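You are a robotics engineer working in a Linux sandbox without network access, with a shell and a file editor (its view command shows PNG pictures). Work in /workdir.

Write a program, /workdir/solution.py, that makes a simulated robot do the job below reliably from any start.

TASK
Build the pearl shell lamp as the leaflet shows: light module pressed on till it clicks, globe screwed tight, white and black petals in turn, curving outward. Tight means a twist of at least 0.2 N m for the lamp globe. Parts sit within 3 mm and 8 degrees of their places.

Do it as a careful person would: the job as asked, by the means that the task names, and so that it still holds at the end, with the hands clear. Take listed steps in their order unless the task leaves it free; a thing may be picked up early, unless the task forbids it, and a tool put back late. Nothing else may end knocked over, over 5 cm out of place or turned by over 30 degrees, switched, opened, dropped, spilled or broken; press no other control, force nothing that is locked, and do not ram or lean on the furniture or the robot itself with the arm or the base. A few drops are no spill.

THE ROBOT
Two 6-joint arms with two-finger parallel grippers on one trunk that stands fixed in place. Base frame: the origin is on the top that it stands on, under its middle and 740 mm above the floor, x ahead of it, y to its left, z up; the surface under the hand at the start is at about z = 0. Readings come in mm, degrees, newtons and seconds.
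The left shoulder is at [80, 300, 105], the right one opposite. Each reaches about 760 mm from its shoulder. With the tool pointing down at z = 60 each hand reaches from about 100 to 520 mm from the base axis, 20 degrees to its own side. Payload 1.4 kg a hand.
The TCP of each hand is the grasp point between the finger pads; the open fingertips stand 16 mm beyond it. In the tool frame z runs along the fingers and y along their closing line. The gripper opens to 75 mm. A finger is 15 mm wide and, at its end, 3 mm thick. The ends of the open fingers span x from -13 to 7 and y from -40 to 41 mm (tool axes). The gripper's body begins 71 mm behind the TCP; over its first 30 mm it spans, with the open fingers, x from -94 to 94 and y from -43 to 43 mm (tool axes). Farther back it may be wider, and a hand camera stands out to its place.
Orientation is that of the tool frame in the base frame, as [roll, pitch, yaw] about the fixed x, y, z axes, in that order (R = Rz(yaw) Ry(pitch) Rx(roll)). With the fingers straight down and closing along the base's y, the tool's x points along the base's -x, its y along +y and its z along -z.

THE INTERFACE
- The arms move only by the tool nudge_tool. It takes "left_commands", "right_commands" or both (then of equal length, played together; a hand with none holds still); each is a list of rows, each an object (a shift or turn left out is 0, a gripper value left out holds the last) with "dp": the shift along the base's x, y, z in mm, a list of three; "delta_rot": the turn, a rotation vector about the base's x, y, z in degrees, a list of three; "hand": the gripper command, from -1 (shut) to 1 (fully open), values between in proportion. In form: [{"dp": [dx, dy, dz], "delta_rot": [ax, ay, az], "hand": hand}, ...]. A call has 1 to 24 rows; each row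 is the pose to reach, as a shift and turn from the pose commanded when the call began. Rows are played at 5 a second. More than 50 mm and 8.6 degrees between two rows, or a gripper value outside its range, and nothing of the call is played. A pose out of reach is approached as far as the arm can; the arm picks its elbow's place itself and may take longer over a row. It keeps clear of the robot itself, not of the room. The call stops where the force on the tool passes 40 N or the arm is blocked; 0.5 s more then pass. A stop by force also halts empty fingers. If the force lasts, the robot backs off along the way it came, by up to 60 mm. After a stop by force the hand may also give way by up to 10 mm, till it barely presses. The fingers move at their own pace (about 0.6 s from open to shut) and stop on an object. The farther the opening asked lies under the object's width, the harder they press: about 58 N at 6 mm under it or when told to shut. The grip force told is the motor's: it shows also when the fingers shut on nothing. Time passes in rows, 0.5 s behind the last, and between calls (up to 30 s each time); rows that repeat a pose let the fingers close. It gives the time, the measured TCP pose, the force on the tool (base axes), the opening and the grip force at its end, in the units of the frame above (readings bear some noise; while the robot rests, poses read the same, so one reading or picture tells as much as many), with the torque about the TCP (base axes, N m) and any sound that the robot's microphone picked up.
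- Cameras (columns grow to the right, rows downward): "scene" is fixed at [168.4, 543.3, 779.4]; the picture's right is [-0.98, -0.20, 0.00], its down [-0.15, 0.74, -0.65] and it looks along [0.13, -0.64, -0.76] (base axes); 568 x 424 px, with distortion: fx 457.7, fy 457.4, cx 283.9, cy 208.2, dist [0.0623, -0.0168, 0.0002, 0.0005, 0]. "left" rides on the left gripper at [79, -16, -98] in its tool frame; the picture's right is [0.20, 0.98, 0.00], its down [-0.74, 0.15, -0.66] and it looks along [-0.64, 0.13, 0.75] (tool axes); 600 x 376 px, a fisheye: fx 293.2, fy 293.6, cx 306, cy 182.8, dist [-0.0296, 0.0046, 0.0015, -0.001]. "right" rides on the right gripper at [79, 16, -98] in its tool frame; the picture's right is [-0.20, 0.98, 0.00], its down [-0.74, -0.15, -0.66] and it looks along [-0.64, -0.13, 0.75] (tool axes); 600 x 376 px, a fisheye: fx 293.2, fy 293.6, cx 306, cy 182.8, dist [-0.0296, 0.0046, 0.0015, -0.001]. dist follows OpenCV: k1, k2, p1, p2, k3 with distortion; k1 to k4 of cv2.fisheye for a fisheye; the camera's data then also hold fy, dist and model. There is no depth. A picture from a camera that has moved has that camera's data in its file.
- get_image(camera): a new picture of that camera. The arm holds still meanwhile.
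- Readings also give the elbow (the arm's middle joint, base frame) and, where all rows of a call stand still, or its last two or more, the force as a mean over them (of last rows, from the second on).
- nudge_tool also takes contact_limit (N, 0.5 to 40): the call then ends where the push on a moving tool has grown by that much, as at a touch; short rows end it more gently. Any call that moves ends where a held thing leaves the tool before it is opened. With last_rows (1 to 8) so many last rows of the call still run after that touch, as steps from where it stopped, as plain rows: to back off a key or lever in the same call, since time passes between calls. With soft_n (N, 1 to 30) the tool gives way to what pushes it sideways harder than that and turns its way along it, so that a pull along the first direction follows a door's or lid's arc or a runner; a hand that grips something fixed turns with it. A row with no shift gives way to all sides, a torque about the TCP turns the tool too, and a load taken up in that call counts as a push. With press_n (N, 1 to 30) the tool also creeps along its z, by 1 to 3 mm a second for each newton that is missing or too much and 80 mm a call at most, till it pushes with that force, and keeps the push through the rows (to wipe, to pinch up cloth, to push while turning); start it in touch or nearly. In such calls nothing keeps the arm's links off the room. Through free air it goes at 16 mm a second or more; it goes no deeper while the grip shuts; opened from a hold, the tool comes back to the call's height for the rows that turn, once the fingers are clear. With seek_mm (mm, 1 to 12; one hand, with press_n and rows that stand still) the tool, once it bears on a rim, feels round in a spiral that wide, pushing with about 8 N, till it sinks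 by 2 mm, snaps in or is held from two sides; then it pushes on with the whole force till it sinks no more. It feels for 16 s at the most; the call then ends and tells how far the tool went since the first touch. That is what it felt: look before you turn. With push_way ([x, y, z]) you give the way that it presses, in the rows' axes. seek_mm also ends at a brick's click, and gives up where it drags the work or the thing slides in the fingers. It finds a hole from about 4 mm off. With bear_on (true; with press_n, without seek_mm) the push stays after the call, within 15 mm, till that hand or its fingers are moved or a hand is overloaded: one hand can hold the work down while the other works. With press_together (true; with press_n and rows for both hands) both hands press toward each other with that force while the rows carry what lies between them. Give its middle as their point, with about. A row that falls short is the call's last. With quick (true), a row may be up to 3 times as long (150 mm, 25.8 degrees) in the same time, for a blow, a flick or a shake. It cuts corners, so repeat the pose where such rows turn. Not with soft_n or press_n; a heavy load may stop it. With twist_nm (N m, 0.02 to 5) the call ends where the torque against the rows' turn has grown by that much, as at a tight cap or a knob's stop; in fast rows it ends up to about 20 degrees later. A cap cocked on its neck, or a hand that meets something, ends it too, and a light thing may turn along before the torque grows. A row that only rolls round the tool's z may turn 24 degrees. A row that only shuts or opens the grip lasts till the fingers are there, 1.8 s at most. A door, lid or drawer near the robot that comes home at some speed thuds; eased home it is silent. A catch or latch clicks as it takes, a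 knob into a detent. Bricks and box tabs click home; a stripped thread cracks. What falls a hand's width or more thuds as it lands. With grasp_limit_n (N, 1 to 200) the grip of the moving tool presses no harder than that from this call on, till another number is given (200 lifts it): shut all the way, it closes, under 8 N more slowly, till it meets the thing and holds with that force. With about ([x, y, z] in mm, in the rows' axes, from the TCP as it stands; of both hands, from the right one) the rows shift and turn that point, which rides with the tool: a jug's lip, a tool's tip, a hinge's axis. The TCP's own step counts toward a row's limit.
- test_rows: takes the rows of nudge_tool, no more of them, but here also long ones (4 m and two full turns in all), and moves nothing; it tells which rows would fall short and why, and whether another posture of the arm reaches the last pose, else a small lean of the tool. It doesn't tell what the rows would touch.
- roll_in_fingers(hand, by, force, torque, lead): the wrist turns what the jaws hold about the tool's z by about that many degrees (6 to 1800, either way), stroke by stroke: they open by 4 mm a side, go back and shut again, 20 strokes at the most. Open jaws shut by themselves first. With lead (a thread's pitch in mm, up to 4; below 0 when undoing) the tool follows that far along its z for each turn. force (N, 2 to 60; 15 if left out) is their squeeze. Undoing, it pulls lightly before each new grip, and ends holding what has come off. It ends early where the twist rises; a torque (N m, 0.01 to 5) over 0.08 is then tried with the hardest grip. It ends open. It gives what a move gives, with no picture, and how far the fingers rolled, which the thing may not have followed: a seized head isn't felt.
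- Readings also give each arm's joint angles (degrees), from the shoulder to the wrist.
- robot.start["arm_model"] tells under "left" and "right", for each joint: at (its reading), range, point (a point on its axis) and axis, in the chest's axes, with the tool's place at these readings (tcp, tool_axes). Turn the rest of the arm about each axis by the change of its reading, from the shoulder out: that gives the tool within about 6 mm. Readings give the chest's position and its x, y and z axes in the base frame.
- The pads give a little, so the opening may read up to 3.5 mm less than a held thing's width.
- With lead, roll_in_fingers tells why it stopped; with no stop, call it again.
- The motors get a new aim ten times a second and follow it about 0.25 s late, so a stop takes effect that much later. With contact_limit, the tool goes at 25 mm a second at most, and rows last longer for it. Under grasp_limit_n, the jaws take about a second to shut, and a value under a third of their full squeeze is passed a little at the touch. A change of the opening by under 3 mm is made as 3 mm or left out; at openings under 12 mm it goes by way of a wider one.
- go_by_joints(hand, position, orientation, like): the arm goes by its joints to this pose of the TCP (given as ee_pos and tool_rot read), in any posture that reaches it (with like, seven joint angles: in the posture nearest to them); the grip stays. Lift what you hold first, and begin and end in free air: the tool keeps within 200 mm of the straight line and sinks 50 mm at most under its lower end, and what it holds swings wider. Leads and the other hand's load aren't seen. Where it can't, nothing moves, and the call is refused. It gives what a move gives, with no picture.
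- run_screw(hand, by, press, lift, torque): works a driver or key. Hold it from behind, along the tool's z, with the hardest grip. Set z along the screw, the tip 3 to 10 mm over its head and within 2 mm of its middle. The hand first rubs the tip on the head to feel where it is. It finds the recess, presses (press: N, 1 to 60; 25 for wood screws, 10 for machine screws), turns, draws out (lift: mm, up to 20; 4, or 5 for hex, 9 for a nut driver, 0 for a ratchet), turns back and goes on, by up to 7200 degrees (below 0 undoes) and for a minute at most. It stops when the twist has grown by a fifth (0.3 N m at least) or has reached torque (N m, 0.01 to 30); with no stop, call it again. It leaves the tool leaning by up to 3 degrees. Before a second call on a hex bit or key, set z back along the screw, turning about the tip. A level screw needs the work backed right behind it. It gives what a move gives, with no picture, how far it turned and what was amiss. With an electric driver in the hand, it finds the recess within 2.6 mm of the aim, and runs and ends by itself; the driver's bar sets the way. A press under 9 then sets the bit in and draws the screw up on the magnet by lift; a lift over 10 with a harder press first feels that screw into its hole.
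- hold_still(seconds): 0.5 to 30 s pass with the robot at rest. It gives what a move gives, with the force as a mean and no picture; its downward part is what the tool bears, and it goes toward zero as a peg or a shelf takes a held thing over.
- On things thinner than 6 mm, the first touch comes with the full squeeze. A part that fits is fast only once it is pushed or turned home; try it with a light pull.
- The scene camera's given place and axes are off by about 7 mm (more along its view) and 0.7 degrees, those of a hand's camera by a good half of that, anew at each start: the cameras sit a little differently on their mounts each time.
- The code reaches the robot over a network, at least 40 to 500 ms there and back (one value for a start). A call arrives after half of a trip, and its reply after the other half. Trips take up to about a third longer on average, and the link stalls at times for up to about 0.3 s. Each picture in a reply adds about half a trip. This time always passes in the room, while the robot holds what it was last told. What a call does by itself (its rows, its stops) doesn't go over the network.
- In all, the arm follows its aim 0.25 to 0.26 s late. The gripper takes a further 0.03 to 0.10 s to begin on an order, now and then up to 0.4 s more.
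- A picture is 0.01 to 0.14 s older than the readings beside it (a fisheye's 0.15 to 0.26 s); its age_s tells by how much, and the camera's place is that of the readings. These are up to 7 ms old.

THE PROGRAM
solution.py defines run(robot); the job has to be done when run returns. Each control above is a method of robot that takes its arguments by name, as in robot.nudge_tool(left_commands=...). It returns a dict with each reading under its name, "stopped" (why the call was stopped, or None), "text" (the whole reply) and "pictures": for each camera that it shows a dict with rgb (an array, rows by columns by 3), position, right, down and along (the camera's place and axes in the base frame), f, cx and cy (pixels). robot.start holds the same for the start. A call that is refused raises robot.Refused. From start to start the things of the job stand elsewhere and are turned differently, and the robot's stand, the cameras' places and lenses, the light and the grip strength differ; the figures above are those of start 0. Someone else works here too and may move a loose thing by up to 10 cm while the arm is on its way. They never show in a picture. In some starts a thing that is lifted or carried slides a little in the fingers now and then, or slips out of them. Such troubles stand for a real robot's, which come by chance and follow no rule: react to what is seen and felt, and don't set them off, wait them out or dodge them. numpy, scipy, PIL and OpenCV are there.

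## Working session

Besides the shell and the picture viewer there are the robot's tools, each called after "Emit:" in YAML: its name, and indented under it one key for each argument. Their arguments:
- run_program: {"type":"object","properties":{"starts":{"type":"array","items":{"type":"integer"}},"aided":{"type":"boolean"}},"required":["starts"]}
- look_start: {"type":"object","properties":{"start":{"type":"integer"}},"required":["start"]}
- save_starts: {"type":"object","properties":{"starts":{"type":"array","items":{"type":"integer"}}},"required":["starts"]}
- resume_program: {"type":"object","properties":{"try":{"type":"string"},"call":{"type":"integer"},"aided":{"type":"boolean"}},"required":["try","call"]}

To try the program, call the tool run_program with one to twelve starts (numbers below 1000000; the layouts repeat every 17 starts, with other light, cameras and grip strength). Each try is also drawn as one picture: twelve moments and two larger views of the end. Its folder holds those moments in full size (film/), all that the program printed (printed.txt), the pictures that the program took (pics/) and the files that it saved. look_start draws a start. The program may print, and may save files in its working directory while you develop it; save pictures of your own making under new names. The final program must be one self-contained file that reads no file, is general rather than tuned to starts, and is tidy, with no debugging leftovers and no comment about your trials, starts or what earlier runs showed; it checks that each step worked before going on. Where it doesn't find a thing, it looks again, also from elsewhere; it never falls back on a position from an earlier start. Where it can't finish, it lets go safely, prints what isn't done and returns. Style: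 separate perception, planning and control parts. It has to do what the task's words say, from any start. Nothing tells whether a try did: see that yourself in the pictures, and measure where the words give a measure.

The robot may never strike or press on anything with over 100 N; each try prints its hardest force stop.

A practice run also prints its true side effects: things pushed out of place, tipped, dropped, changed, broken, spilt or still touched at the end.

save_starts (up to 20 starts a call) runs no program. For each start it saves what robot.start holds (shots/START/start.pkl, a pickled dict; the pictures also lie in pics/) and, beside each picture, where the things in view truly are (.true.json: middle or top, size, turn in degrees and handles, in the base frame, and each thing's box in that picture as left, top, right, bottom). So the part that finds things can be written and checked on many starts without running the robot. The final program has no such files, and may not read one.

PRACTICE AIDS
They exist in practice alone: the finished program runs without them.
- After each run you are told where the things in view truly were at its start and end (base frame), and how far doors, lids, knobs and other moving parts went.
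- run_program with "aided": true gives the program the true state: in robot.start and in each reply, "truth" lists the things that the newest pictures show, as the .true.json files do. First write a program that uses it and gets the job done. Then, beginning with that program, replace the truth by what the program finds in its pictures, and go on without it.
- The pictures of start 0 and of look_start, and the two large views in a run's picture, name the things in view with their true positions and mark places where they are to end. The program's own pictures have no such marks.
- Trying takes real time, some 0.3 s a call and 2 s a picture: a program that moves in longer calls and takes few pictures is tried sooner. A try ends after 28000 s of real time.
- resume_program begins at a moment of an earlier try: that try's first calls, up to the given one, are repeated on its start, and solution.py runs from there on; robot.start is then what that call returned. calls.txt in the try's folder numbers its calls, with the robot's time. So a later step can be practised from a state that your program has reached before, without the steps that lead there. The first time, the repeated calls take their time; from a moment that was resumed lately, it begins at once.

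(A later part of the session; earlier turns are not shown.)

```bash
cd /workdir; sed -n 271,520p src/35_routes.py
```

```text
        for index in np.argsort(hope)[:25]:
            if margin[index] < 8:
                continue
            bodies, clear = [], True
            for hand, hold in ((side, grasp), (other, taking)):
                ends = np.array([q[index] for q in joints[hand]])
                load = placed(inv(hold.tool), part_balls(self.kind))
                clear = clear and self.rooms[hand].clearance(ends, hold.opening, load).min() > 25
                bodies.append(arm_balls(self.world.arms[hand], Posture(ends[0], hold.opening)))
            if clear and all(gap_between(np.r_[upper, lower + BERTH], np.concatenate(other)) > 5
                             for (upper, lower, _), other in (bodies, bodies[::-1])):
                return poses[index], hope[index]
        return None, np.inf

    def lay_steps(self, side, grasp, like):
        """The free places at which to lay a part so that it can be taken on from there."""
        options = []
        for lay in itertools.islice(lay_places(self.rooms[side], self.kind, grasp, like), 40):
            things = self.world.things + [Thing(self.kind, lay.seat)]
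            onward = self.from_table(lay.seat, {hand: Room(self.world, hand, things) for hand in SIDES}, False)
            if onward is not None:
                options.append(replace(lay, cost=8 + lay.cost + onward.cost))
            if len(options) >= 4:
                break
        return options


def lay_places(room, kind, grasp, like=None):
    """Steps that lay a held part on a free place, the middle of the table first, and if told, as it lay before."""
    random, count, shape = np.random.default_rng(1), 400, SHAPES[kind]
    rests = resting_poses(kind)
    if like is not None and is_petal(kind):
        rests = [min(rests, key=lambda rest: abs(rest[2, 1] - like[2, 1]))]
    rests = np.array(rests)[np.arange(count) % len(rests)]
    fingers = placed(rests @ grasp.tool, hand_balls(room.side, round(grasp.opening)))
    drops = np.clip((fingers[..., 3] - fingers[..., 2]).max(1) + 1, 0, 10)
    places = random.uniform([130, -290, 0], [430, 290, 0], (count, 3))
    poses = shift(*places.T) @ turn("z", random.uniform(0, 360, count)) @ rests
    space = room.cloud.query(apply(poses, shape.points[::3]).reshape(-1, 3))[0].reshape(count, -1).min(1)
    space = np.minimum(space, gap_between(placed(poses, part_balls(kind)), BODY_BALLS))
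    for index in np.argsort(abs(places[:, 1]) + abs(places[:, 0] - 250) / 2):
        if space[index] > 30:
            for step in pick_steps(room, kind, shift(z=drops[index]) @ poses[index], [grasp], "lay"):
                yield replace(step, seat=shift(z=-drops[index]) @ step.pose)


def petal_matches(world, kind, slots, things):
    """Pairs the loose petals of one colour with slots; gives the total cost and the pairs, easiest petal first."""
    petals, rooms = world.loose(kind), [Room(world, side, things) for side in SIDES]
    picks = np.array([[least_cost(pick_steps(room, kind, petal.pose)) for room in rooms] for petal in petals])
    fits = np.array([[least_cost(fit_steps(room, kind, slot_pose(world.base.pose, slot))) for room in rooms]
                     for slot in slots])
    costs = (picks[:, None, :, None] + fits[None, :, None, :] + LAY_COST * np.eye(2)).min((2, 3))
    pairs = sorted(zip(*linear_sum_assignment(costs)), key=lambda pair: picks[pair[0]].min())
    return sum(costs[pair] for pair in pairs), [(petals[petal], slots[slot]) for petal, slot in pairs]


def least_cost(steps):
    return min((step.cost for step in steps), default=40.0)


def white_slots(world):
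    """The three alternate slots for the white petals that leave the easiest job."""
    def cost(first):
        whites = [Thing("white petal", slot_pose(world.base.pose, slot)) for slot in range(first, 6, 2)]
        return (petal_matches(world, "white petal", range(first, 6, 2), world.things)[0]
                + petal_matches(world, "black petal", range(1 - first, 6, 2), world.things + whites)[0])

    return list(range(min((0, 1), key=cost), 6, 2))


def top_tools(room, centre, tilts, gaps, back=APPROACH):
    """Tool poses all round a point on the lamp's axis, clockwise, for each tilt, and the cost of each."""
    tools = (centre @ turn("z", np.arange(0, -360, -STROKE_STEP)) @ turn("x", 180)
             @ turn("y", np.array(tilts, float)[:, None]))
    flat = tools.reshape(-1, 4, 4)
    return tools, room.costs([(flat @ gaps[0], gaps[1]), (flat @ shift(z=-back), gaps[1])]).reshape(len(tilts), -1)


def press_step(world, sides):
    """The hand and the tool pose with which the shut fingers best press on the module's top."""
    options = []
    for side in sides:
        tilts = range(-40, 41, 10)
        tools, costs = top_tools(Room(world, side, world.things), world.base.pose @ shift(z=MODULE_TOP + 5), tilts,
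                                 (FINGERTIP, 0))
        costs += np.abs(tilts)[:, None] / 10
        options.append((costs.min(), side, tools.reshape(-1, 4, 4)[costs.argmin()]))
    cost, side, tool = min(options, key=lambda option: option[0])
    return (side, shift(z=-5) @ tool @ FINGERTIP) if cost < np.inf else None


def best_stroke(world, height, span):
    """The hand and the tool poses of the longest and most upright clockwise stroke round the lamp's axis."""
    options = []
    for side in SIDES:
        room, tilts = Room(world, side, world.things), range(-60, 61, 15)
        tools, costs = top_tools(room, world.base.pose @ shift(z=height), tilts, (PAD, OPEN), 20)
        for tilt, ring, ring_costs in zip(tilts, tools @ PAD, costs):
            joints = room.arm.joints_for(ring)
            smooth = (ring_costs < 4.5) & (abs(joints - np.roll(joints, 1, 0)).max(1) < 4 * STROKE_STEP)
            for first in np.flatnonzero(smooth & (room.costs([(ring @ shift(z=-APPROACH), OPEN)]) < 15)):
                run = (first + np.arange(int(span / STROKE_STEP) + 1)) % len(ring)
                run = run[np.cumprod(smooth[run]) > 0]
                if len(run) > 3:
                    options.append((60 / len(run) + abs(tilt) / 10 + ring_costs[run].mean(), side, ring[run]))
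    return min(options, key=lambda option: option[0])[1:] if options else None


def base_turn(world, angles, bearable):
    """By which of these angles to turn the base if one of its open slots costs the hands more than is bearable."""
    things = [world.base, Thing("globe", world.base.pose @ shift(z=GLOBE_TIGHT))] + world.all("rack")
    rooms = [Room(world, side, things) for side in SIDES]

    @lru_cache(maxsize=None)
    def slot_cost(angle):
        seat = slot_pose(world.base.pose @ turn("z", angle), 0)
        return min(least_cost(fit_steps(room, "white petal", seat)) for room in rooms)

    def cost(angle):
        hardest = [max(slot_cost((60 * slot + angle + off) % 360) for slot in world.open_slots) for off in (-4, 0, 4)]
        return np.average(hardest, weights=(1, 3, 1)) + 3 * (angle != 0) + abs(angle) / 30

    return 0 if cost(0) < bearable else min(angles, key=cost)


def blocker_step(world, things):
    """The step that picks up a loose part which keeps the hands from one of these things, or None."""
    for thing, other in itertools.product(things, world.things):
        movable = other.seat is None and other.kind not in ("base", "rack") and other is not thing
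        if movable and norm(other.middle - thing.middle) < 130:
            rest = [item for item in world.things if item is not other]
            if any(pick_steps(Room(world, side, rest), thing.kind, thing.pose) for side in SIDES):
                steps = [step for side in SIDES
                         for step in pick_steps(Room(world, side, world.things), other.kind, other.pose)]
                if steps:
                    return other, min(steps, key=lambda step: step.cost)
    return None


def vantage(room, tool, posture, load=None):
    """The tool pose near this one from which the camera sees enough of the open slots."""
    world, arm = room.world, room.arm
    steps = np.array(list(itertools.product((0, -20, 20, -45, 45), (0, -25, 25), (0, 20, 45))), float)
    tools = shift(z=steps[:, 2]) @ tool @ shift(steps[:, 0], steps[:, 1])
    joints = arm.joints_for(tools)
    usable = np.flatnonzero(joint_margin(joints) > 3)
    if not len(usable):
        return tool
    room_left = np.minimum(*(room.clearance(q, posture.gap, posture.load)
                             for q in (joints[usable], (joints[usable] + joints[usable[0]]) / 2)))
    corners = np.concatenate([apply(slot_pose(world.base.pose, slot), oblong(-11, 11, -6, 6, TAB_DEPTH))
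                              for slot in world.open_slots])
    held = [(finger, np.eye(4)) for finger in finger_shapes(posture.gap)]
    held += [(SHAPES[load.kind], load.pose)] if load else []

    def worth(index):
        camera = tools[index] @ arm.mount
        seen = sample(arm.camera.field, arm.camera.project(apply(inv(camera), corners))[None])[0] == 255
        for shape, pose in [(s, tools[index] @ p) for s, p in held] + [(t.shape, t.pose) for t in world.fitted]:
            seen &= ~shape.hides((inv(pose) @ camera)[:3, 3], apply(inv(pose), corners))
        seen = seen.reshape(-1, 4).all(1) * (camera[2, 3] > 90)
        return np.interp(seen.sum(), (0, 2, 3, 4), (0, 2, 2.7, 3))

    usable = usable[room_left >= min(room_left[0], 10)]
    return tools[max(usable, key=lambda index: worth(index) - norm(steps[index]) / 45)]


def viewpoints(room, point, posture, count):
    """Joint angles, unlike each other, from which a hand's camera sees a point well."""
    random, tries = np.random.default_rng(2), 1500
    bearing = heading(point - [60, 300 * room.arm.sign, 0]) + random.uniform(-60, 60, tries)
    tools = (turn("z", bearing) @ turn("y", 180 - random.uniform(0, 70, tries))
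             @ turn("z", random.uniform(-110, 110, tries)))
    distance = random.uniform(220, 380, tries)
    tools = shift(*point) @ tools @ shift(*(distance[:, None] * unit(np.array([0.5, 0, -1])) - [79, 0, -98]).T)
    joints = room.arm.joints_for(tools)
    usable = np.flatnonzero((joint_margin(joints) > 6) & (joints[:, 2] > 35))
    joints = joints[usable[np.argsort((distance + 200 * tools[:, 2, 2])[usable])]]
    joints = joints[room.free(joints, 25, posture.gap, posture.load)][:60]
    chosen = list(joints[:1])
    while 0 < len(chosen) < min(count, len(joints)):
        chosen.append(joints[cdist(joints, chosen).min(1).argmax()])
    return chosen


def in_sight(eye, points, balls):
    """Which points no ball hides."""
    rays, offsets = points - eye, balls[:, :3] - eye
    along = unit(rays) @ offsets.T
    nearest = np.clip(along, 0, norm(rays, axis=1, keepdims=True))
    return (np.sum(offsets ** 2, 1) - 2 * nearest * along + nearest ** 2 > balls[:, 3] ** 2).all(1)


def watch_posts(room, kind, mouth, petal, holder):
    """Joint angles from which the free hand's camera sees a slot and the foot of a petal over it, with their worth.

    holder are the balls of the arm that holds the petal at this pose.
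    """
    world, arm = room.world, room.arm
    random, tries, target = np.random.default_rng(3), 12000, mouth[:3, 3] + 15 * UP
    bearing = heading(target - [60, 300 * arm.sign, 0]) + random.uniform(-90, 90, tries)
    tools = (turn("z", bearing) @ turn("y", 180 - random.uniform(-10, 85, tries))
             @ turn("z", random.uniform(-115, 115, tries)))
    rays = unit(random.uniform([-0.55, -0.6, 1], [-0.35, 0.6, 1], (tries, 3))) * random.uniform(170, 360, (tries, 1))
    tools = shift(*target) @ tools @ shift(*(-rays - arm.mount[:3, 3]).T)
    joints, eyes = arm.joints_for(tools), (tools @ arm.mount)[:, :3, 3]
    usable = np.flatnonzero((joint_margin(joints) > 6) & (abs(angle_between(eyes - target, UP) - 48) < 22))[:1500]
    usable = usable[room.free(joints[usable], 22, 0)]
    rim = apply(petal, [(way * half, y, z) for z, half, y in PETAL_SECTIONS[:7] for way in (1, -1)])
    slots = apply(world.base.pose @ turn("z", 60.0 * np.array(world.open_slots)), [[SLOT_RING, 0, BASE_TOP]])[:, 0]
    points = np.r_[rim, apply(mouth, oblong(-9, 9, -3, 3, 0)), slots]
    blade, tip = (placed(petal, part_balls(kind)[part_balls(kind)[:, 2] > z]) + [0, 0, 0, 4] for z in (10, 68))
    things = np.concatenate([placed(t.pose, part_balls(t.kind)) for t in world.fitted])
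    blockers = np.r_[things + [0, 0, 0, 4], tip, holder]

    def worth(index):
        eye, tool = eyes[index], tools[index]
        seen = in_sight(eye, points, np.r_[blockers, placed(tool, hand_balls(arm.side, 0)[:-3])])
        seen &= sample(arm.camera.field, arm.camera.project(apply(inv(tool @ arm.mount), points))[None])[0] == 255
        seen[14:] &= in_sight(eye, points[14:], blade)
        behind = rim + (rim - eye) * (BASE_TOP - rim[:, 2:]) / (rim - eye)[:, 2:] - world.base.pose[:3, 3]
        clear = np.where((norm(behind[:, :2], axis=1) < 78) | (kind == "black petal"), 1, 0.5)
        slot = seen[14:18].all() + 0.15 * min(seen[18:].sum(), 3) + 0.1
        _, facing, along = unit(eye - target) @ petal[:3, :3]
        return (np.mean(seen[:14] * clear) * slot * (1 - along ** 2) * min(0.2 + 2 * abs(facing), 1)
                * 200 / norm(eye - target))

    worths = np.array([worth(index) for index in usable]) / (1 + room.wariness(joints[usable]))
    best = np.argsort(-worths)
    return joints[usable[best]], unit(eyes[usable[best]] - target), worths[best]


def watch_pair(world, step, hover, low):
    """Two posts far apart, the better one last, from which to watch a petal go from hover by way of low to its seat."""
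    kind, arm = world.loads[step.side].kind, world.arms[step.side]
    tools = np.array([low @ step.grasp.tool, hover @ step.grasp.tool, step.tool, step.tool @ shift(z=-50)])
    postures = Posture(arm.joints_for(tools), 20, placed(inv(step.grasp.tool), part_balls(kind)))
    room = Room(world, other_side(step.side), world.things, postures)
    holder = np.concatenate(arm_balls(arm, Posture(postures.joints[0], 20)))
    joints, ways, worths = watch_posts(room, kind, step.pose @ shift(z=TAB_DEPTH), low, holder)
    if not len(joints):
        return []
    return [joints[np.argmax(worths * np.sin(np.radians(np.minimum(angle_between(ways, ways[0]), 60))))], joints[0]]
```

```bash
cd /workdir; cat src/40_control.py
```

```text
# ======================================================================================
# CONTROL: moving a hand, and the skills built on that
# ======================================================================================

ROWS_PER_CALL, ROW_SHIFT, ROW_TURN = 24, 40.0, 7.4
FRICTION = np.array([0.04, 0.14, 0.03, 0.38, 0.38, 0.38])  # how far each joint trails its aim
STIFFNESS = np.array([350.0, 350, 350, 18, 14, 12])  # of the joints, in N m per radian
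HARDEST_GRIP = 200
CAUGHT = 5.0  # the depth at which a round part can no longer miss its seat
PROBE = 11.0  # how far outside its slot a petal first touches the base
TWIST = 0.3  # in N m beyond the twist of the free thread


class Trouble(Exception):
    """A step has not gone as planned."""


class Stopped(Trouble):
    """A move has ended early."""


class Hand:
    """One arm with its gripper and its camera. Tool poses are true ones; joint angles are readings."""

    def __init__(self, robot, arm, heard):
        self.robot, self.arm, self.side = robot, arm, arm.side
        self.read(robot.start)
        self.aim, self.bias, self.opening, self.heard = self.joints, np.zeros(6), OPEN, heard

    def read(self, reply):
        self.joints = inverse_kinematics(self.arm.sign, read_pose(reply, self.side))
        self.gap = reply[self.side + "_finger_gap"]
        self.twist = reply[self.side + "_moment"][2]

    @property
    def tool(self):
        return self.arm.tool(self.joints)

    def poses(self, joints):
        return link_poses(self.arm.sign, joints)[-1]

    def play(self, rows, **options):
        """Runs through rows of joint angles, with more rows between those that lie far apart."""
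        if not np.isfinite(rows).all():
            raise Trouble(f"the {self.side} arm is too short for a move")
        filled, rows = [], list(np.clip(rows, JOINT_MIN + 0.5, JOINT_MAX - 0.5))
        for start, end in zip([self.aim, *rows], rows):
            poses = self.poses(np.linspace(start, end, 9))
            steps = difference(poses[1:], poses[:-1])
            count = 8 * max(norm(steps[:, :3], axis=1).max() / ROW_SHIFT, norm(steps[:, 3:], axis=1).max() / ROW_TURN)
            filled += list(np.linspace(start, end, int(count) + 2)[1:])
        for chunk in np.array_split(np.array(filled), -(-len(filled) // ROWS_PER_CALL)):
            commands = [{"dp": step[:3].tolist(), "delta_rot": step[3:].tolist(), "hand": 2 * self.opening / OPEN - 1}
                        for step in difference(self.poses(chunk), self.poses(self.aim))]
            try:
                reply = self.robot.nudge_tool(**{self.side + "_commands": commands}, **options)
            except self.robot.Refused as refusal:
                raise Trouble(f"a move of the {self.side} arm was refused: {refusal}") from refusal
            self.read(reply)
            self.heard += re.findall("snap|pop|thud|crack", str(reply.get("heard")))
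            short = re.search(r"out of reach[^\n;]*", reply["text"])
            if reply["stopped"] or short:
                self.aim = self.joints
                raise Stopped(f"the {self.side} arm stopped: {reply['stopped'] or short.group()}")
            self.aim = chunk[-1]

    def levers(self, joints, point):
        """For each joint, how it moves a point of the tool, in metres per radian."""
        tools = self.arm.tool(joints + np.r_[np.zeros((1, 6)), 0.01 * np.eye(6)])
        points = apply(tools, [apply(inv(tools[0]), point)])[:, 0]
        return (points[1:] - points[0]) / 1000 / np.radians(0.01)

    def deflection(self, joints, point, force):
        """How far the joints have to be aimed beyond their places to push on a point of the tool with a force."""
        return np.degrees(self.levers(joints, point) @ force / STIFFNESS)

    def give(self, point):
        """By how many millimetres a newton lifts this point of the tool."""
        return 1000 * np.sum(self.levers(self.joints, point)[:, 2] ** 2 / STIFFNESS)

    def glide(self, tool, pace=15.0, hold=3, push=None):
        """Goes straight to a tool pose; push is a point and the force to put on it there."""
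        goal = self.arm.joints_for(tool)
        if not joint_margin(goal) > -1:
            raise Trouble(f"the {self.side} arm can't reach its goal")
        start, end = self.poses([self.joints, goal])
        step = difference(end, start)
        count = int(max(norm(step[:3]) / pace, norm(step[3:]) / min(pace, 6))) + 1
        shares = np.minimum(np.arange(1, count + hold + 1) / count, 1)
        rows = inverse_kinematics(self.arm.sign, stepped(start, shares[:, None] * step))
        lead = FRICTION * np.clip((goal - self.joints) / 0.1, -1, 1)
        self.play(rows + lead + self.bias + (self.deflection(goal, *push) if push else 0))

    def settle(self, tool, tries=3):
        """Comes to rest in free air at a pose, and learns how far the arm sags there."""
        for _ in range(tries):
            self.glide(tool)
            if norm(difference(tool, self.tool) * [1, 1, 0.6, 1.5, 1.5, 1]) < 1.3:
                break
            self.bias = self.bias + 0.4 * (self.arm.joints_for(tool) - self.joints)

    def rest(self, rows, **options):
        with suppress(Stopped):
            self.play([self.aim] * rows, **options)

    def open(self, gap):
        self.opening = float(min(gap, OPEN))
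        self.rest(3)

    def shut(self, force):
        """Shuts the fingers and waits till they rest."""
        self.opening = 0.0
        for rows in (5, 2, 2, 2):
            before = self.gap
            self.rest(rows, grasp_limit_n=force)
            if abs(self.gap - before) < 0.3:
                break

    def fingers_in(self, view):
        return [(finger, inv(view.pose) @ self.tool) for finger in finger_shapes(self.gap)]

    def picture(self):
        return View(self.arm, self.robot.get_image(camera=self.side)["pictures"][self.side], self.gap)

    def look(self):
        view = self.picture()
        view.mask_fingers()
        view.even_light()
        return view


def insert(hand, load, mouth, entry):
    """Sets a held part into its seat; mouth is its pose as it begins to enter. Tells how deep it went."""
    grasp = inv(load.pose)

    def place():
        return (inv(mouth) @ hand.tool @ load.pose)[:3, 3]

    def go(goal, force, share=1.0, pace=2.0):
        pose = entry.pose(mouth, goal, share)
        hand.glide(pose @ grasp, pace, push=(pose[:3, 3], mouth[:3, :3] @ force))

    hand.settle(entry.pose(mouth, entry.landing + 7 * UP) @ grasp)
    go(entry.landing, np.zeros(3))
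    way, pull = entry.way, 0.0
    for step in range(10):
        before = place()
        if before[2] < -CAUGHT or way * before[0] > 7 or pull > 3 and before[2] < 2 - CAUGHT:
            break
        go(before + [1.5 * way * (step > 0), 0, -1.5], np.array([way * pull, 0, -1.5]))
        if step > 0 and way * (place() - before)[0] < 1:
            pull = min(pull + 1.2, 4.8)
    go(place() - 3 * UP, -UP, 0)
    stalls = 0
    while place()[2] > 0.7 - entry.depth and stalls < 1 + (place()[2] < -CAUGHT):
        before = place()
        go(before * [1, 1, 0] + max(before[2] - 5, -entry.depth - 1) * UP, -(1 + 2 * stalls) * UP, 0)
        stalls += place()[2] > before[2] - 1
    return -place()[2]


class Watch:
    """One hand's camera following the petal that the other holds. Places are in the frame of the slot's mouth."""

    def __init__(self, world, watcher, holder, mouth):
        self.world, self.watcher, self.holder, self.mouth = world, watcher, holder, mouth
        load = world.loads[holder.side]
        self.held = replace(load, doubt=load.doubt + covariance([4, 4, 4, 1.5, 1.5, 1.5], inv(load.pose)))
        self.camera = None

    def aim(self, view, lamp):
        """Notes where the camera is, by the lamp's pose in its picture."""
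        self.camera = self.world.base.pose @ inv(lamp) @ view.pose

    def look(self, pressed=False, view=None):
        """The place of the petal's foot. A pressing arm bends unseen by its readings, so that look isn't kept."""
        held, holder, world = self.held, self.holder, self.world
        if pressed:
            held = replace(held, doubt=held.doubt + covariance([0.8, 0.8, 1.8, 0.5, 0.5, 0.3], np.eye(4)))
        else:
            held.doubt = held.doubt + covariance([0.5, 0.5, 0.5, 0.3, 0.3, 0.3], shift(z=30))
        others = [(thing.shape, thing.pose) for thing in [world.base] + world.fitted]
        others += [(finger, holder.tool) for finger in finger_shapes(holder.gap)]
        others = [(shape, inv(self.camera) @ pose) for shape, pose in others]
        seen = held.follow(view or self.watcher.look(), inv(holder.tool) @ self.camera, others)
        if not (held.fills(holder.gap) and (seen or pressed)):
            raise Trouble(f"the {held.kind} can't be seen over its slot")
        return (inv(self.mouth) @ holder.tool @ held.pose)[:3, 3]

    def touched(self, miss):
        """Takes in that the foot was seen so much too low when it touched the base's top."""
        held = self.held
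        up = np.r_[(self.holder.tool @ held.pose)[2, :3], 0, 0, 0]
        gain = held.doubt @ up / (up @ held.doubt @ up + 1.5 ** 2)
        held.pose, self.mouth = held.pose @ screw(gain * miss), shift(z=(up @ gain - 1) * miss) @ self.mouth


def plant(hand, watch, entry):
    """Feels a held petal into its slot, with a look after each move. Tells how deep it went.

    The tab's lowest corner first touches the base's top, which shows how far off it is seen. It is then set down
    till it sinks into the slot, hops along that to its end, and is pushed home upright.
    """
    mirror, give = np.array([entry.way, 1, 1]), hand.give(watch.mouth[:3, 3])
    top = -apply(entry.pose(np.eye(4), np.zeros(3)), oblong(-7.5, 7.5, -2, 2, 0))[:, 2].min()

    def tool(place, share):
        return entry.pose(watch.mouth, mirror * place, share) @ inv(watch.held.pose)

    def hover(place):
        for _ in range(2):
            hand.settle(tool(place, 1), tries=1)
            if norm(mirror * watch.look() - place) < 2.5:
                break

    def push(place, share, force):
        hand.glide(tool(place - force * give * UP, share), 2.5)
        return mirror * watch.look(pressed=True)

    x, y, _ = mirror * entry.landing
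    hover([x, PROBE, top + 4])
    for low in (top - 3.5, top - 7.5, top - 11.5):
        place = push([x, PROBE, low], 1, 2)
        if place[2] > low + 1:
            break
    hand.glide(shift(z=6) @ hand.tool, 4, hold=0)
    watch.touched(np.clip(0.9 * (top - place[2]), -4, 4))
    aims = y + np.linspace(-3, 3, 31)
    chances = np.exp(-((aims - y) / 2.1) ** 2)
    for back in (0, 0, 1.5, 0, 2.5):
        aim = aims[chances.argmax()]
        hover([x - back, aim + 0.5, top + 4])
        place = push([x - back, aim, top - 3.5], 1, 2)
        if place[2] < top - 1.6:
            break
        chances *= np.prod([1 - 0.7 * np.exp(-((aims - tried) / 0.7) ** 2) for tried in (aim, place[1])], 0)
    else:
        return 0.0
    place, lift = push(place + [1, -0.5, -2], SIDE_LEAN, 1.5), -0.3 - 0.6 * give
    for _ in range(6):
        if place[2] < -3.2 or place[0] > 3 or place[2] > 1.2 and place[0] > 0 or lift > 1.5:
            break
        hop = place + [np.clip(4 - place[0], 2.5, 4.5), 0, 0]
        hand.glide(tool(hop + lift * UP, SIDE_LEAN), 6, hold=1)
        before, place = place, push(hop - 1.5 * UP, SIDE_LEAN, 1.5)
        lift += 0.8 * (place[0] < before[0] + 1.2)
    stalls = 0
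    for _ in range(7):
        goal = np.maximum(place * [0.6, 0.6, 1] + [2 * (place[2] > -5), 0, -5], -entry.depth - 1)
        before, place = place, push(goal, 0, 2 + 2 * stalls)
        stalls += place[2] > before[2] - 0.7
        if place[2] > -1.5 or place[2] < 2.5 - entry.depth or stalls > (place[2] < -5):
            break
    return -place[2]


def press(hand, tool):
    """Presses down with the fingertips, harder and harder, till something clicks."""
    tip, earlier = apply(tool, -FINGERTIP[:3, 3]), len(hand.heard)
    hand.settle(shift(z=6) @ tool)
    hand.glide(tool, pace=2)
    for force in range(8, 50, 5):
        hand.glide(shift(z=-0.4 * force) @ tool, push=(tip, -force * UP))
        if "snap" in hand.heard[earlier:]:
            break
    hand.glide(shift(z=10) @ tool, pace=8)


def turn_stroke(hand, stroke, force, split=1):
    """Grips at the first of these tool poses, turns through them, lets go and comes back.

    Gives the share of the stroke that was turned, and whether the twist rose; split slows it by so many times.
    """
    rows = hand.arm.joints_for(shift(z=np.linspace(0, -len(stroke) / 10, len(stroke))) @ stroke) + hand.bias
    hand.glide(stroke[0])
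    hand.shut(force)
    held = abs(hand.gap - ROUND_PARTS["globe"][0]) < 5
    try:
        if held:
            slowed = [np.linspace(start, end, split + 1)[1:] for start, end in zip(rows, rows[1:])]
            hand.play(np.concatenate(slowed), twist_nm=TWIST)
        resisted = held and -hand.twist > TWIST + 0.1
    except Stopped:
        resisted = True
    reached = norm(rows - hand.joints, axis=1).argmin()
    hand.open(OPEN)
    hand.play(rows[reached::-1])
    if not held:
        raise Trouble("the globe is not between the fingers")
    return reached / (len(rows) - 1), resisted
```

```bash
cd /workdir; sed -n 1,270p src/50_job.py
```

```text
# ======================================================================================
# THE JOB
# ======================================================================================

SURVEY = np.array([  # joint angles from which a hand's camera sees its half of the table
    [-50, -13, 102, 61, 87, 25], [-53, -25, 97, 78, 86, 23], [-45, -45, 116, 80, 82, 17], [0, -45, 116, 80, 82, 17],
    [0, -24, 96, 78, 90, 0], [0, -4, 93, 60, 90, 0], [33, -14, 84, 81, 84, 94], [29, -31, 111, 81, 85, 45],
    [45, -44, 115, 79, 90, 0], [50, -38, 102, 73, 72, 71]], float)
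GRIPS = {"battery": 25, "module": 25, "globe": 25, "white petal": 20, "black petal": 20}  # in N
TRIES = 24  # steps that one part may take
FAULTS = (Trouble, ArithmeticError, LookupError, ValueError, cv2.error)  # after these a step is planned anew


class Job:
    """Builds the lamp stage by stage; after each step it plans anew from what the hands hold and the cameras see."""

    def __init__(self, robot):
        self.world = World(robot.start)
        self.heard, self.sought = [], set()
        self.hands = {side: Hand(robot, arm, self.heard) for side, arm in self.world.arms.items()}
        self.whites = self.slot = self.rested = None
        self.last_seen = np.array([300.0, 0, 0])
        self.turned, self.tight, self.base_turns = 0.0, False, 0

    @property
    def clicked(self):
        """Whether the module has snapped in and not come off since."""
        return [sound for sound in self.heard if sound in ("snap", "pop")][-1:] == ["snap"]

    # ---- moving about ----

    def posture(self, side):
        hand, load = self.hands[side], self.world.loads[side]
        if load is None:
            return Posture(hand.joints, hand.opening)
        return Posture(hand.joints, load.width, placed(load.pose, part_balls(load.kind)))

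    def room(self, side):
        return Room(self.world, side, self.world.things, self.posture(other_side(side)))

    def travel(self, side, joints):
        hand, posture = self.hands[side], self.posture(side)
        if not joint_margin(joints) > 0:
            raise Trouble(f"the {side} arm can't reach its goal")
        way = self.room(side).path(hand.joints, joints, posture.gap, posture.load)
        if way is None:
            self.world.mishaps[side] = np.r_[self.world.mishaps[side], [joints]]
            raise Trouble(f"no free way for the {side} arm")
        hand.bias = np.zeros(6)
        for start, corner in zip([hand.joints, *way], way):
            try:
                hand.play([corner])
            except Stopped as stop:
                if "other arm" in str(stop):
                    self.world.mishaps[side] = np.r_[self.world.mishaps[side], [joints]]
                    with suppress(Stopped):
                        hand.play([start])
                elif "left the tool" not in str(stop):
                    ahead = hand.joints + 8 * unit(corner - hand.joints)
                    self.world.barred[side] = np.r_[self.world.barred[side], [ahead]]
                raise

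    def park(self, side):
        if abs(self.hands[side].joints - PARKED).max() > 4:
            self.travel(side, PARKED)

    def reach(self, side, tool):
        """Brings a hand to rest at a pose."""
        hand = self.hands[side]
        self.travel(side, hand.arm.joints_for(tool))
        hand.settle(tool, tries=1)
        return hand

    def look_from(self, side, joints):
        hand = self.hands[side]
        self.park(other_side(side))
        self.travel(side, joints)
        hand.rest(2)
        return hand.look()

    def looks_at(self, point, count=3):
        """Pictures of a place from all round, taken one by one as they are asked for."""
        for side in nearer_first(point):
            for joints in viewpoints(Room(self.world, side, self.world.things), point, self.posture(side), count):
                yield self.look_from(side, joints)

    def looks_over_table(self, near):
        for side, joints in itertools.product(nearer_first(near), SURVEY):
            posture = self.posture(side)
            if Room(self.world, side, self.world.things).clearance(joints[None], posture.gap, posture.load) > 15:
                yield self.look_from(side, joints)

    def looks_all_round(self, point):
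        return itertools.chain(self.looks_at(point), self.looks_over_table(point))

    # ---- finding things ----

    def survey(self):
        world, views = self.world, []
        for side, hand in self.hands.items():
            own = []
            for joints in SURVEY:
                hand.play([joints] * 3)
                own.append(hand.picture())
            hand.play([PARKED])
            learn_table_colour(own)
            world.find_mount(own[::3])
            views += own
        for view in views:
            view.mask_fingers()
            view.even_light()
        world.find_base(views)
        if not world.all("base"):
            raise Trouble("the lamp's base is nowhere to be seen")
        world.calibrate()
        world.locate(world.base, views, 5)
        world.calibrate()
        world.find(world.missing(), views, (1.5, 0.5))
        for slack in (5, 3):
            for thing in world.things:
                world.locate(thing, views, slack)
            world.calibrate()
        world.find(world.missing(), views)

    def search(self, kind):
        """Looks for a missing thing where one was last seen and then all over the table; a find is checked closely."""
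        world, views, known = self.world, [], len(self.world.things)
        for side, hand in self.hands.items():
            hand.opening = hand.opening if world.loads[side] else OPEN
        for view in self.looks_all_round(self.last_seen * [1, 1, 0]):
            views.append(view)
            world.find([kind], views, since=-1)
            if len(world.things) > known:
                more = [look for thing in world.things[known:]
                        for look in itertools.islice(self.looks_at(thing.middle), 2)]
                views += more
                del world.things[known:]
                world.find([kind], views, since=-1 - len(more))
                world.things[known:] = [thing for thing in world.things[known:] if thing.evidence > 0.7]
            if len(world.things) > known:
                return
        self.sought.add(kind)
        raise Trouble(f"the {kind} is nowhere to be seen")

    def look_again(self, thing):
        self.world.things.remove(thing)
        self.last_seen = thing.middle
        self.search(thing.kind)

    def lamp_in(self, view, leeway):
        """The lamp's pose by a picture. If it isn't where it was, it is looked for, and the step begins anew."""
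        world = self.world
        lamp = world.sight_lamp(view)
        if lamp is None:
            looks = itertools.chain([view], self.looks_all_round(world.base.middle))
            found = any(world.find_lamp(look) for look in looks)
            raise Trouble("the lamp had to be looked for" if found else "the lamp is nowhere to be seen")
        if norm(difference(lamp, world.base.pose)) > leeway:
            world.move_lamp(lamp)
            raise Trouble("the lamp has moved")
        return lamp

    def face_lamp(self, side, tool):
        """Brings a hand to a pose by the lamp; gives the lamp's pose as the hand's camera finds it on the way."""
        world, load = self.world, self.world.loads[side]
        self.park(other_side(side))
        hand = self.reach(side, vantage(self.room(side), tool, self.posture(side), load))
        view = hand.look()
        if load is not None:
            self.check_load(side, view)
        before, lamp = world.base.pose, self.lamp_in(view, 12)
        world.move_lamp(lamp)
        if norm(difference(tool, hand.tool)) > 8:
            hand.glide(lamp @ inv(before) @ tool)
        return lamp

    def check_load(self, side, view=None):
        """Makes sure that a hand still holds its part, and how."""
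        hand, load = self.hands[side], self.world.loads[side]
        if not load.fills(hand.gap):
            raise Trouble(f"the {side} hand has lost the {load.kind}")
        return load.width < 10 or load.refine(view or hand.look(), hand.arm.mount)

    def check_fitted(self, thing, view):
        """Makes sure that a part sits in its seat; otherwise it counts as a loose one again."""
        for look in itertools.chain([view], self.looks_at(thing.middle, 2)):
            offset = self.world.sight_fitted(look, thing)
            if offset is not None:
                return
        self.world.things.remove(thing)
        self.world.fallen.add(thing.kind)
        self.last_seen = thing.middle
        raise Trouble(f"the {thing.kind} is not in its seat")

    # ---- the steps ----

    def take(self, hand, kind, grasp, pose):
        """Closes a hand on a part that lies at this pose, from where the hand waits before it."""
        tool = pose @ grasp.tool
        low = apply(tool, hand_balls(hand.side, round(grasp.opening))[:, :3])[:, 2].min() < 4.5
        hand.glide(shift(z=-1.0 * low) @ tool, pace=5)
        slip = unscrew(inv(hand.tool) @ tool) * [1, 0, 1, 0, 1, 0]
        hand.shut(HARDEST_GRIP if grasp.width < 10 else GRIPS[kind])
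        load = Load(kind, grasp.width, screw(slip) @ inv(grasp.tool if grasp.squared is None else grasp.squared))
        if not load.fills(hand.gap):
            hand.open(grasp.opening)
            hand.glide(tool @ shift(z=-APPROACH))
            raise Trouble(f"the {hand.side} hand has missed the {kind}")
        load.width, load.doubt = hand.gap, load.slack(2.0 if is_petal(kind) else 0.8)
        return load

    def pick(self, thing, step):
        world, grasp, hand = self.world, step.grasp, self.hands[step.side]
        self.park(other_side(step.side))
        hand.opening = float(grasp.opening)
        self.reach(step.side, step.tool @ shift(z=-APPROACH))
        spin = inv(thing.pose) @ step.pose
        for slack in (4, 1.5):
            if slack < 4:
                hand.settle(thing.pose @ spin @ grasp.tool @ shift(z=-28), tries=2)
            view = hand.look()
            sighting = world.sight(view, thing, thing.doubt(slack, slack, 1.5, 2.0 if is_petal(thing.kind) else 0.7))
            if not sighting.good:
                hand.glide(step.tool @ shift(z=-APPROACH))
                return self.look_again(thing)
            thing.pose = view.pose @ sighting.pose
            if norm(difference(thing.pose @ spin @ grasp.tool, step.tool)) > 8:
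                return hand.glide(step.tool @ shift(z=-APPROACH))
        self.rested = thing.pose
        world.loads[hand.side] = self.take(hand, thing.kind, grasp, thing.pose @ spin)
        world.things.remove(thing)
        hand.glide(shift(z=45) @ hand.tool, pace=10)
        return self.check_load(hand.side)

    def hand_over(self, side, step):
        world, load, taker = self.world, self.world.loads[side], self.hands[step.side]
        self.park(step.side)
        giver = self.reach(side, step.pose @ inv(load.pose))
        self.check_load(side)
        pose = giver.tool @ load.pose
        taker.opening = float(step.grasp.opening)
        self.reach(step.side, pose @ step.grasp.tool @ shift(z=-APPROACH))
        view = taker.look()
        doubt = Thing(load.kind, pose).doubt(3, 1.5, 3, 1.5)
        sighting = load.best_fit(view, inv(giver.tool) @ view.pose, doubt, giver.fingers_in(view), (0.4, 0.12))
        if sighting.good:
            expected, pose = pose, view.pose @ sighting.pose
            if norm(difference(pose, expected)[3:]) > 9 and is_petal(load.kind):
                load.swing_like(replace(load, pose=inv(giver.tool) @ pose))
                raise Trouble(f"the {load.kind} has swung in the fingers")
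        taker.settle(pose @ step.grasp.tool @ shift(z=-30), tries=2)
        taken = self.take(taker, load.kind, step.grasp, pose)
        world.loads = {side: None, step.side: taken}
        giver.open(load.width + 16)
        giver.glide(giver.tool @ shift(z=-APPROACH))
        taker.rest(1)
        view = giver.look()
        taken.refine(view, inv(taker.tool) @ view.pose, taker.fingers_in(view), (2.0, 0.7))
        self.check_load(step.side)
        self.park(side)

    def lay(self, step):
        load = self.world.loads[step.side]
        self.park(other_side(step.side))
        hand = self.reach(step.side, shift(z=45) @ step.tool)
        self.check_load(step.side)
        tool = step.pose @ inv(load.pose)
        hand.glide(shift(z=12) @ tool)
```

```bash
cd /workdir; sed -n 271,530p src/50_job.py
```

```text
        hand.glide(tool, pace=4)
        self.let_go(hand, Thing(load.kind, step.seat), tool)

    def let_go(self, hand, thing, tool):
        hand.open(self.world.loads[hand.side].width + 20)
        self.world.loads[hand.side] = None
        self.world.things.append(thing)
        hand.glide(tool @ shift(z=-50), pace=10)

    def fit(self, step):
        world, load, hand = self.world, self.world.loads[step.side], self.hands[step.side]
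        entry, seat = entry_for(load.kind, step.grasp), inv(world.base.pose) @ step.pose
        hover = entry.pose(step.pose, entry.landing + (entry.depth + HOVER) * UP)
        lamp = self.face_lamp(step.side, hover @ inv(load.pose))
        mouth = lamp @ seat @ shift(z=entry.depth)
        try:
            depth = insert(hand, load, mouth, entry)
        except Stopped:
            depth = 0
        if depth < 0.7 * entry.depth or load.kind == "globe" and not self.clicked:
            hand.glide(shift(z=HOVER + max(mouth[2, 3] - (hand.tool @ load.pose)[2, 3], 0)) @ hand.tool, pace=5)
            raise Trouble(f"the {load.kind} has not gone in well")
        if load.kind == "globe":
            seat, self.turned = shift(z=GLOBE_LOOSE), 0.0
        tool, thing = hand.tool, Thing(load.kind, world.base.pose @ seat, seat=seat)
        hand.glide(tool)
        self.let_go(hand, thing, tool)
        self.check_fitted(thing, hand.look())

    def watch_from(self, side, joints):
        """Takes a hand to a post by the lamp; gives its picture and the lamp's pose in that."""
        hand = self.hands[side]
        self.travel(side, joints)
        hand.rest(3)
        view = hand.look()
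        return view, self.lamp_in(view, 14)

    def fit_petal(self, step):
        """One hand plants the petal while the other hand's camera watches its foot, from two posts in turn."""
        world, load, hand = self.world, self.world.loads[step.side], self.hands[step.side]
        watcher, entry = self.hands[other_side(step.side)], entry_for(load.kind, step.grasp)
        mouth = step.pose @ shift(z=entry.depth)
        hover, low = entry.pose(mouth, entry.landing + STANDOFF * UP, 0.5), entry.pose(mouth, entry.landing + 10 * UP)
        posts = watch_pair(world, step, hover, low)
        if not posts:
            raise Trouble("no place to watch the slot from")
        watch, watcher.opening, depth = Watch(world, watcher, hand, mouth), 0.0, 0.0
        self.park(step.side)
        watch.aim(*self.watch_from(watcher.side, posts[0]))
        self.reach(step.side, hover @ inv(load.pose))
        try:
            watch.look()
            hand.settle(low @ inv(watch.held.pose), tries=2)
            watch.look()
            view, lamp = self.watch_from(watcher.side, posts[1])
            watch.aim(view, lamp)
            watch.look(view=view)
            for _ in range(2):
                depth = plant(hand, watch, entry)
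                if depth > entry.depth - 4:
                    break
                hand.glide(shift(z=7 + max(depth, 0)) @ hand.tool, pace=5)
            else:
                raise Trouble(f"the {load.kind} has not gone in well")
        except Trouble:
            load.swing_like(watch.held)
            hand.glide(shift(z=np.clip((hover - hand.tool @ watch.held.pose)[2, 3], 5, 40)) @ hand.tool, pace=6)
            raise
        tool, thing = hand.tool, Thing(load.kind, step.pose, seat=inv(world.base.pose) @ step.pose)
        hand.glide(shift(z=-1) @ tool)
        self.let_go(hand, thing, tool)
        self.check_fitted(thing, watcher.look())

    def press_module(self):
        if self.world.all("globe") and self.world.all("globe")[0].seat is not None:
            raise Trouble("the module has come loose under the globe")
        found = press_step(self.world, [side for side, load in self.world.loads.items() if load is None])
        if found is None:
            return self.put_down()
        side, tool = found
        hand, on_lamp = self.hands[side], inv(self.world.base.pose) @ tool
        hand.opening = 0.0
        lamp = self.face_lamp(side, tool @ shift(z=-40))
        hand.shut(HARDEST_GRIP)
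        press(hand, lamp @ on_lamp)
        return hand.glide(tool @ shift(z=-40))

    def begin_stroke(self, height, span, clockwise=True):
        """Brings an open hand round the lamp's axis; gives the hand and the tool poses of its stroke."""
        found = best_stroke(self.world, height, span)
        if found is None:
            raise Trouble("no hand can turn there")
        side, stroke = found[0], found[1][::1 if clockwise else -1]
        hand, on_lamp = self.hands[side], inv(self.world.base.pose) @ stroke
        hand.opening = OPEN
        stroke = self.face_lamp(side, stroke[0] @ shift(z=-APPROACH)) @ on_lamp
        hand.settle(stroke[0] @ shift(z=-10))
        return hand, stroke

    def turn_base(self, angle):
        """Turns the base by its socket or, once that is covered, by the tight globe."""
        height, width = (GLOBE_HOLD, ROUND_PARTS["globe"][0]) if self.tight else (SOCKET_HOLD, SOCKET_WIDTH)
        self.base_turns += 1
        hand, stroke = self.begin_stroke(height, max(abs(angle) + 2 * STROKE_STEP, 18), angle < 0)
        hand.glide(stroke[0])
        hand.shut(35 if self.tight else HARDEST_GRIP)
        if abs(hand.gap - width) < 5:
            with suppress(Stopped):
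                hand.play(hand.arm.joints_for(stroke[:round(abs(angle) / STROKE_STEP) + 2]) + hand.bias)
        hand.rest(2)
        hand.glide(hand.tool)
        hand.open(OPEN)
        hand.glide(hand.tool @ shift(z=-APPROACH))
        self.world.move_lamp(self.world.base.pose @ turn("z", angle))
        any(self.world.find_lamp(look) for look in self.looks_all_round(self.world.base.middle))

    def screw_globe(self):
        """Turns the globe till it resists, and then once more, slowly and with a firmer grip."""
        hand, stroke = self.begin_stroke(GLOBE_HOLD, STROKE_MOST)
        span = STROKE_STEP * (len(stroke) - 1)
        for _ in range(int(1250 / span) + 1):
            share, resisted = turn_stroke(hand, stroke, 16)
            self.turned += share * span
            if resisted:
                break
        self.tight = turn_stroke(hand, stroke[:5], 25, split=4)[1] and self.turned > 600
        hand.glide(stroke[0] @ shift(z=-APPROACH))
        if self.tight:
            globe = self.world.all("globe")[0]
            globe.seat = shift(z=GLOBE_TIGHT)
            globe.pose = self.world.base.pose @ globe.seat
            self.world.sight_fitted(hand.look(), globe)

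    # ---- choosing the next step ----

    def free_seats(self, kind):
        """The seats that are left for a kind of part, by their slots."""
        base = self.world.base.pose
        if not is_petal(kind):
            return {0: base @ shift(z=SEATS[kind][1])}
        self.whites = self.whites or white_slots(self.world)
        return {slot: slot_pose(base, slot) for slot in self.world.open_slots
                if (slot in self.whites) == (kind == "white petal")}

    def held_grasp(self, side):
        load = self.world.loads[side]
        return Grasp(inv(load.pose), min(load.width + 16, OPEN), load.width)

    def install(self, kind):
        """Takes one step toward fitting the parts of this kind."""
        world = self.world
        for side, load in world.loads.items():
            if load is not None:
                return self.carry_on(side, load) if load.kind == kind else self.put_down()
        angle = base_turn(world, range(-56, 1, 4), 25) if self.tight else base_turn(world, range(-28, 29, 4), 11)
        if angle and self.base_turns < 6:
            return self.turn_base(angle)
        if kind in world.missing() and (kind not in self.sought or not world.loose(kind)):
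            return self.search(kind)
        seats, pairs = self.free_seats(kind), [(world.loose(kind)[0], 0)]
        if is_petal(kind):
            pairs = petal_matches(world, kind, list(seats), world.things)[1]
        for thing, self.slot in pairs:
            step = Planner(world, kind, [(seats[self.slot], 0)]).from_table(thing.pose)
            if step is not None:
                return self.pick(thing, step)
        blocker = blocker_step(world, world.loose(kind))
        if blocker is None:
            self.look_again(world.loose(kind)[0])
            raise Trouble(f"no way to take the {kind}")
        return self.pick(*blocker)

    def carry_on(self, side, load):
        seats = [(seat, LAY_COST / 2 * (slot != self.slot)) for slot, seat in self.free_seats(load.kind).items()]
        step = Planner(self.world, load.kind, seats).from_hand(side, self.held_grasp(side), self.rested)
        return self.put_down() if step is None else self.carry_out(side, step)

    def carry_out(self, side, step):
        load = self.world.loads[side]
        if step is None:
            raise Trouble(f"no way on for the {load.kind}")
        if step.action == "pass":
            self.hand_over(side, step)
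        elif step.action == "lay":
            self.lay(step)
        elif is_petal(load.kind):
            self.fit_petal(step)
        else:
            self.fit(step)

    def put_down(self):
        """Lays whatever the hands hold on a free place of the table; a pinched petal is first taken by its tab."""
        for side in [*SIDES, *SIDES]:
            load = self.world.loads[side]
            if load is not None:
                planner, grasp = Planner(self.world, load.kind, []), self.held_grasp(side)
                steps = planner.passes_back(side, grasp) if load.width < 10 else (
                    lay_places(planner.rooms[side], load.kind, grasp))
                self.carry_out(side, next(iter(steps), None))

    def recover(self, fault):
        """Notes the postures in which a step has failed and whether a part has been lost, and untangles the arms."""
        for side, hand in self.hands.items():
            self.world.mishaps[side] = np.r_[self.world.mishaps[side], [hand.joints]]
            load = self.world.loads[side]
            if load is not None:
                hand.rest(2)
                if not load.fills(hand.gap):
                    self.last_seen = hand.tool[:3, 3]
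                    self.world.loads[side] = None
                    self.world.fallen.add(load.kind)
                    hand.open(load.width + 20)
        if "other arm" in str(fault):
            for side in 2 * sorted(SIDES, key=lambda side: self.world.loads[side] is not None):
                with suppress(Trouble):
                    self.park(side)

    def stages(self):
        """The leaflet's steps in order: their names, whether they are done, and what takes them a step further."""
        def fitting(kind):
            for number in range(WANTED[kind]):
                name = f"fitting {kind} {number + 1}" if is_petal(kind) else f"fitting the {kind}"
                yield name, sum(thing.kind == kind for thing in self.world.fitted) > number, lambda: self.install(kind)

        yield "finding the base", bool(self.world.all("base")), self.survey
        yield from fitting("battery")
        yield from fitting("module")
        yield "pressing the module on", self.clicked, self.press_module
        yield from fitting("globe")
        yield "screwing the globe tight", self.tight, self.screw_globe
        yield from fitting("white petal")
        yield from fitting("black petal")

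    def advance(self, action):
        try:
            action()
        except FAULTS as fault:
            print(f"Trying again: {fault}.")
            with suppress(Trouble):
                self.recover(fault)

    def run(self):
        tries = Counter()
        while True:
            left = [(name, action) for name, done, action in self.stages() if not done]
            if not left or tries[left[0][0]] == TRIES:
                break
            tries[left[0][0]] += 1
            self.advance(left[0][1])
        self.advance(self.put_down)
        for side in SIDES:
            self.advance(partial(self.park, side))
        print("Not done: " + ", ".join(name for name, _ in left) if left else "The lamp is built.")


def run(robot):
    Job(robot).run()
```

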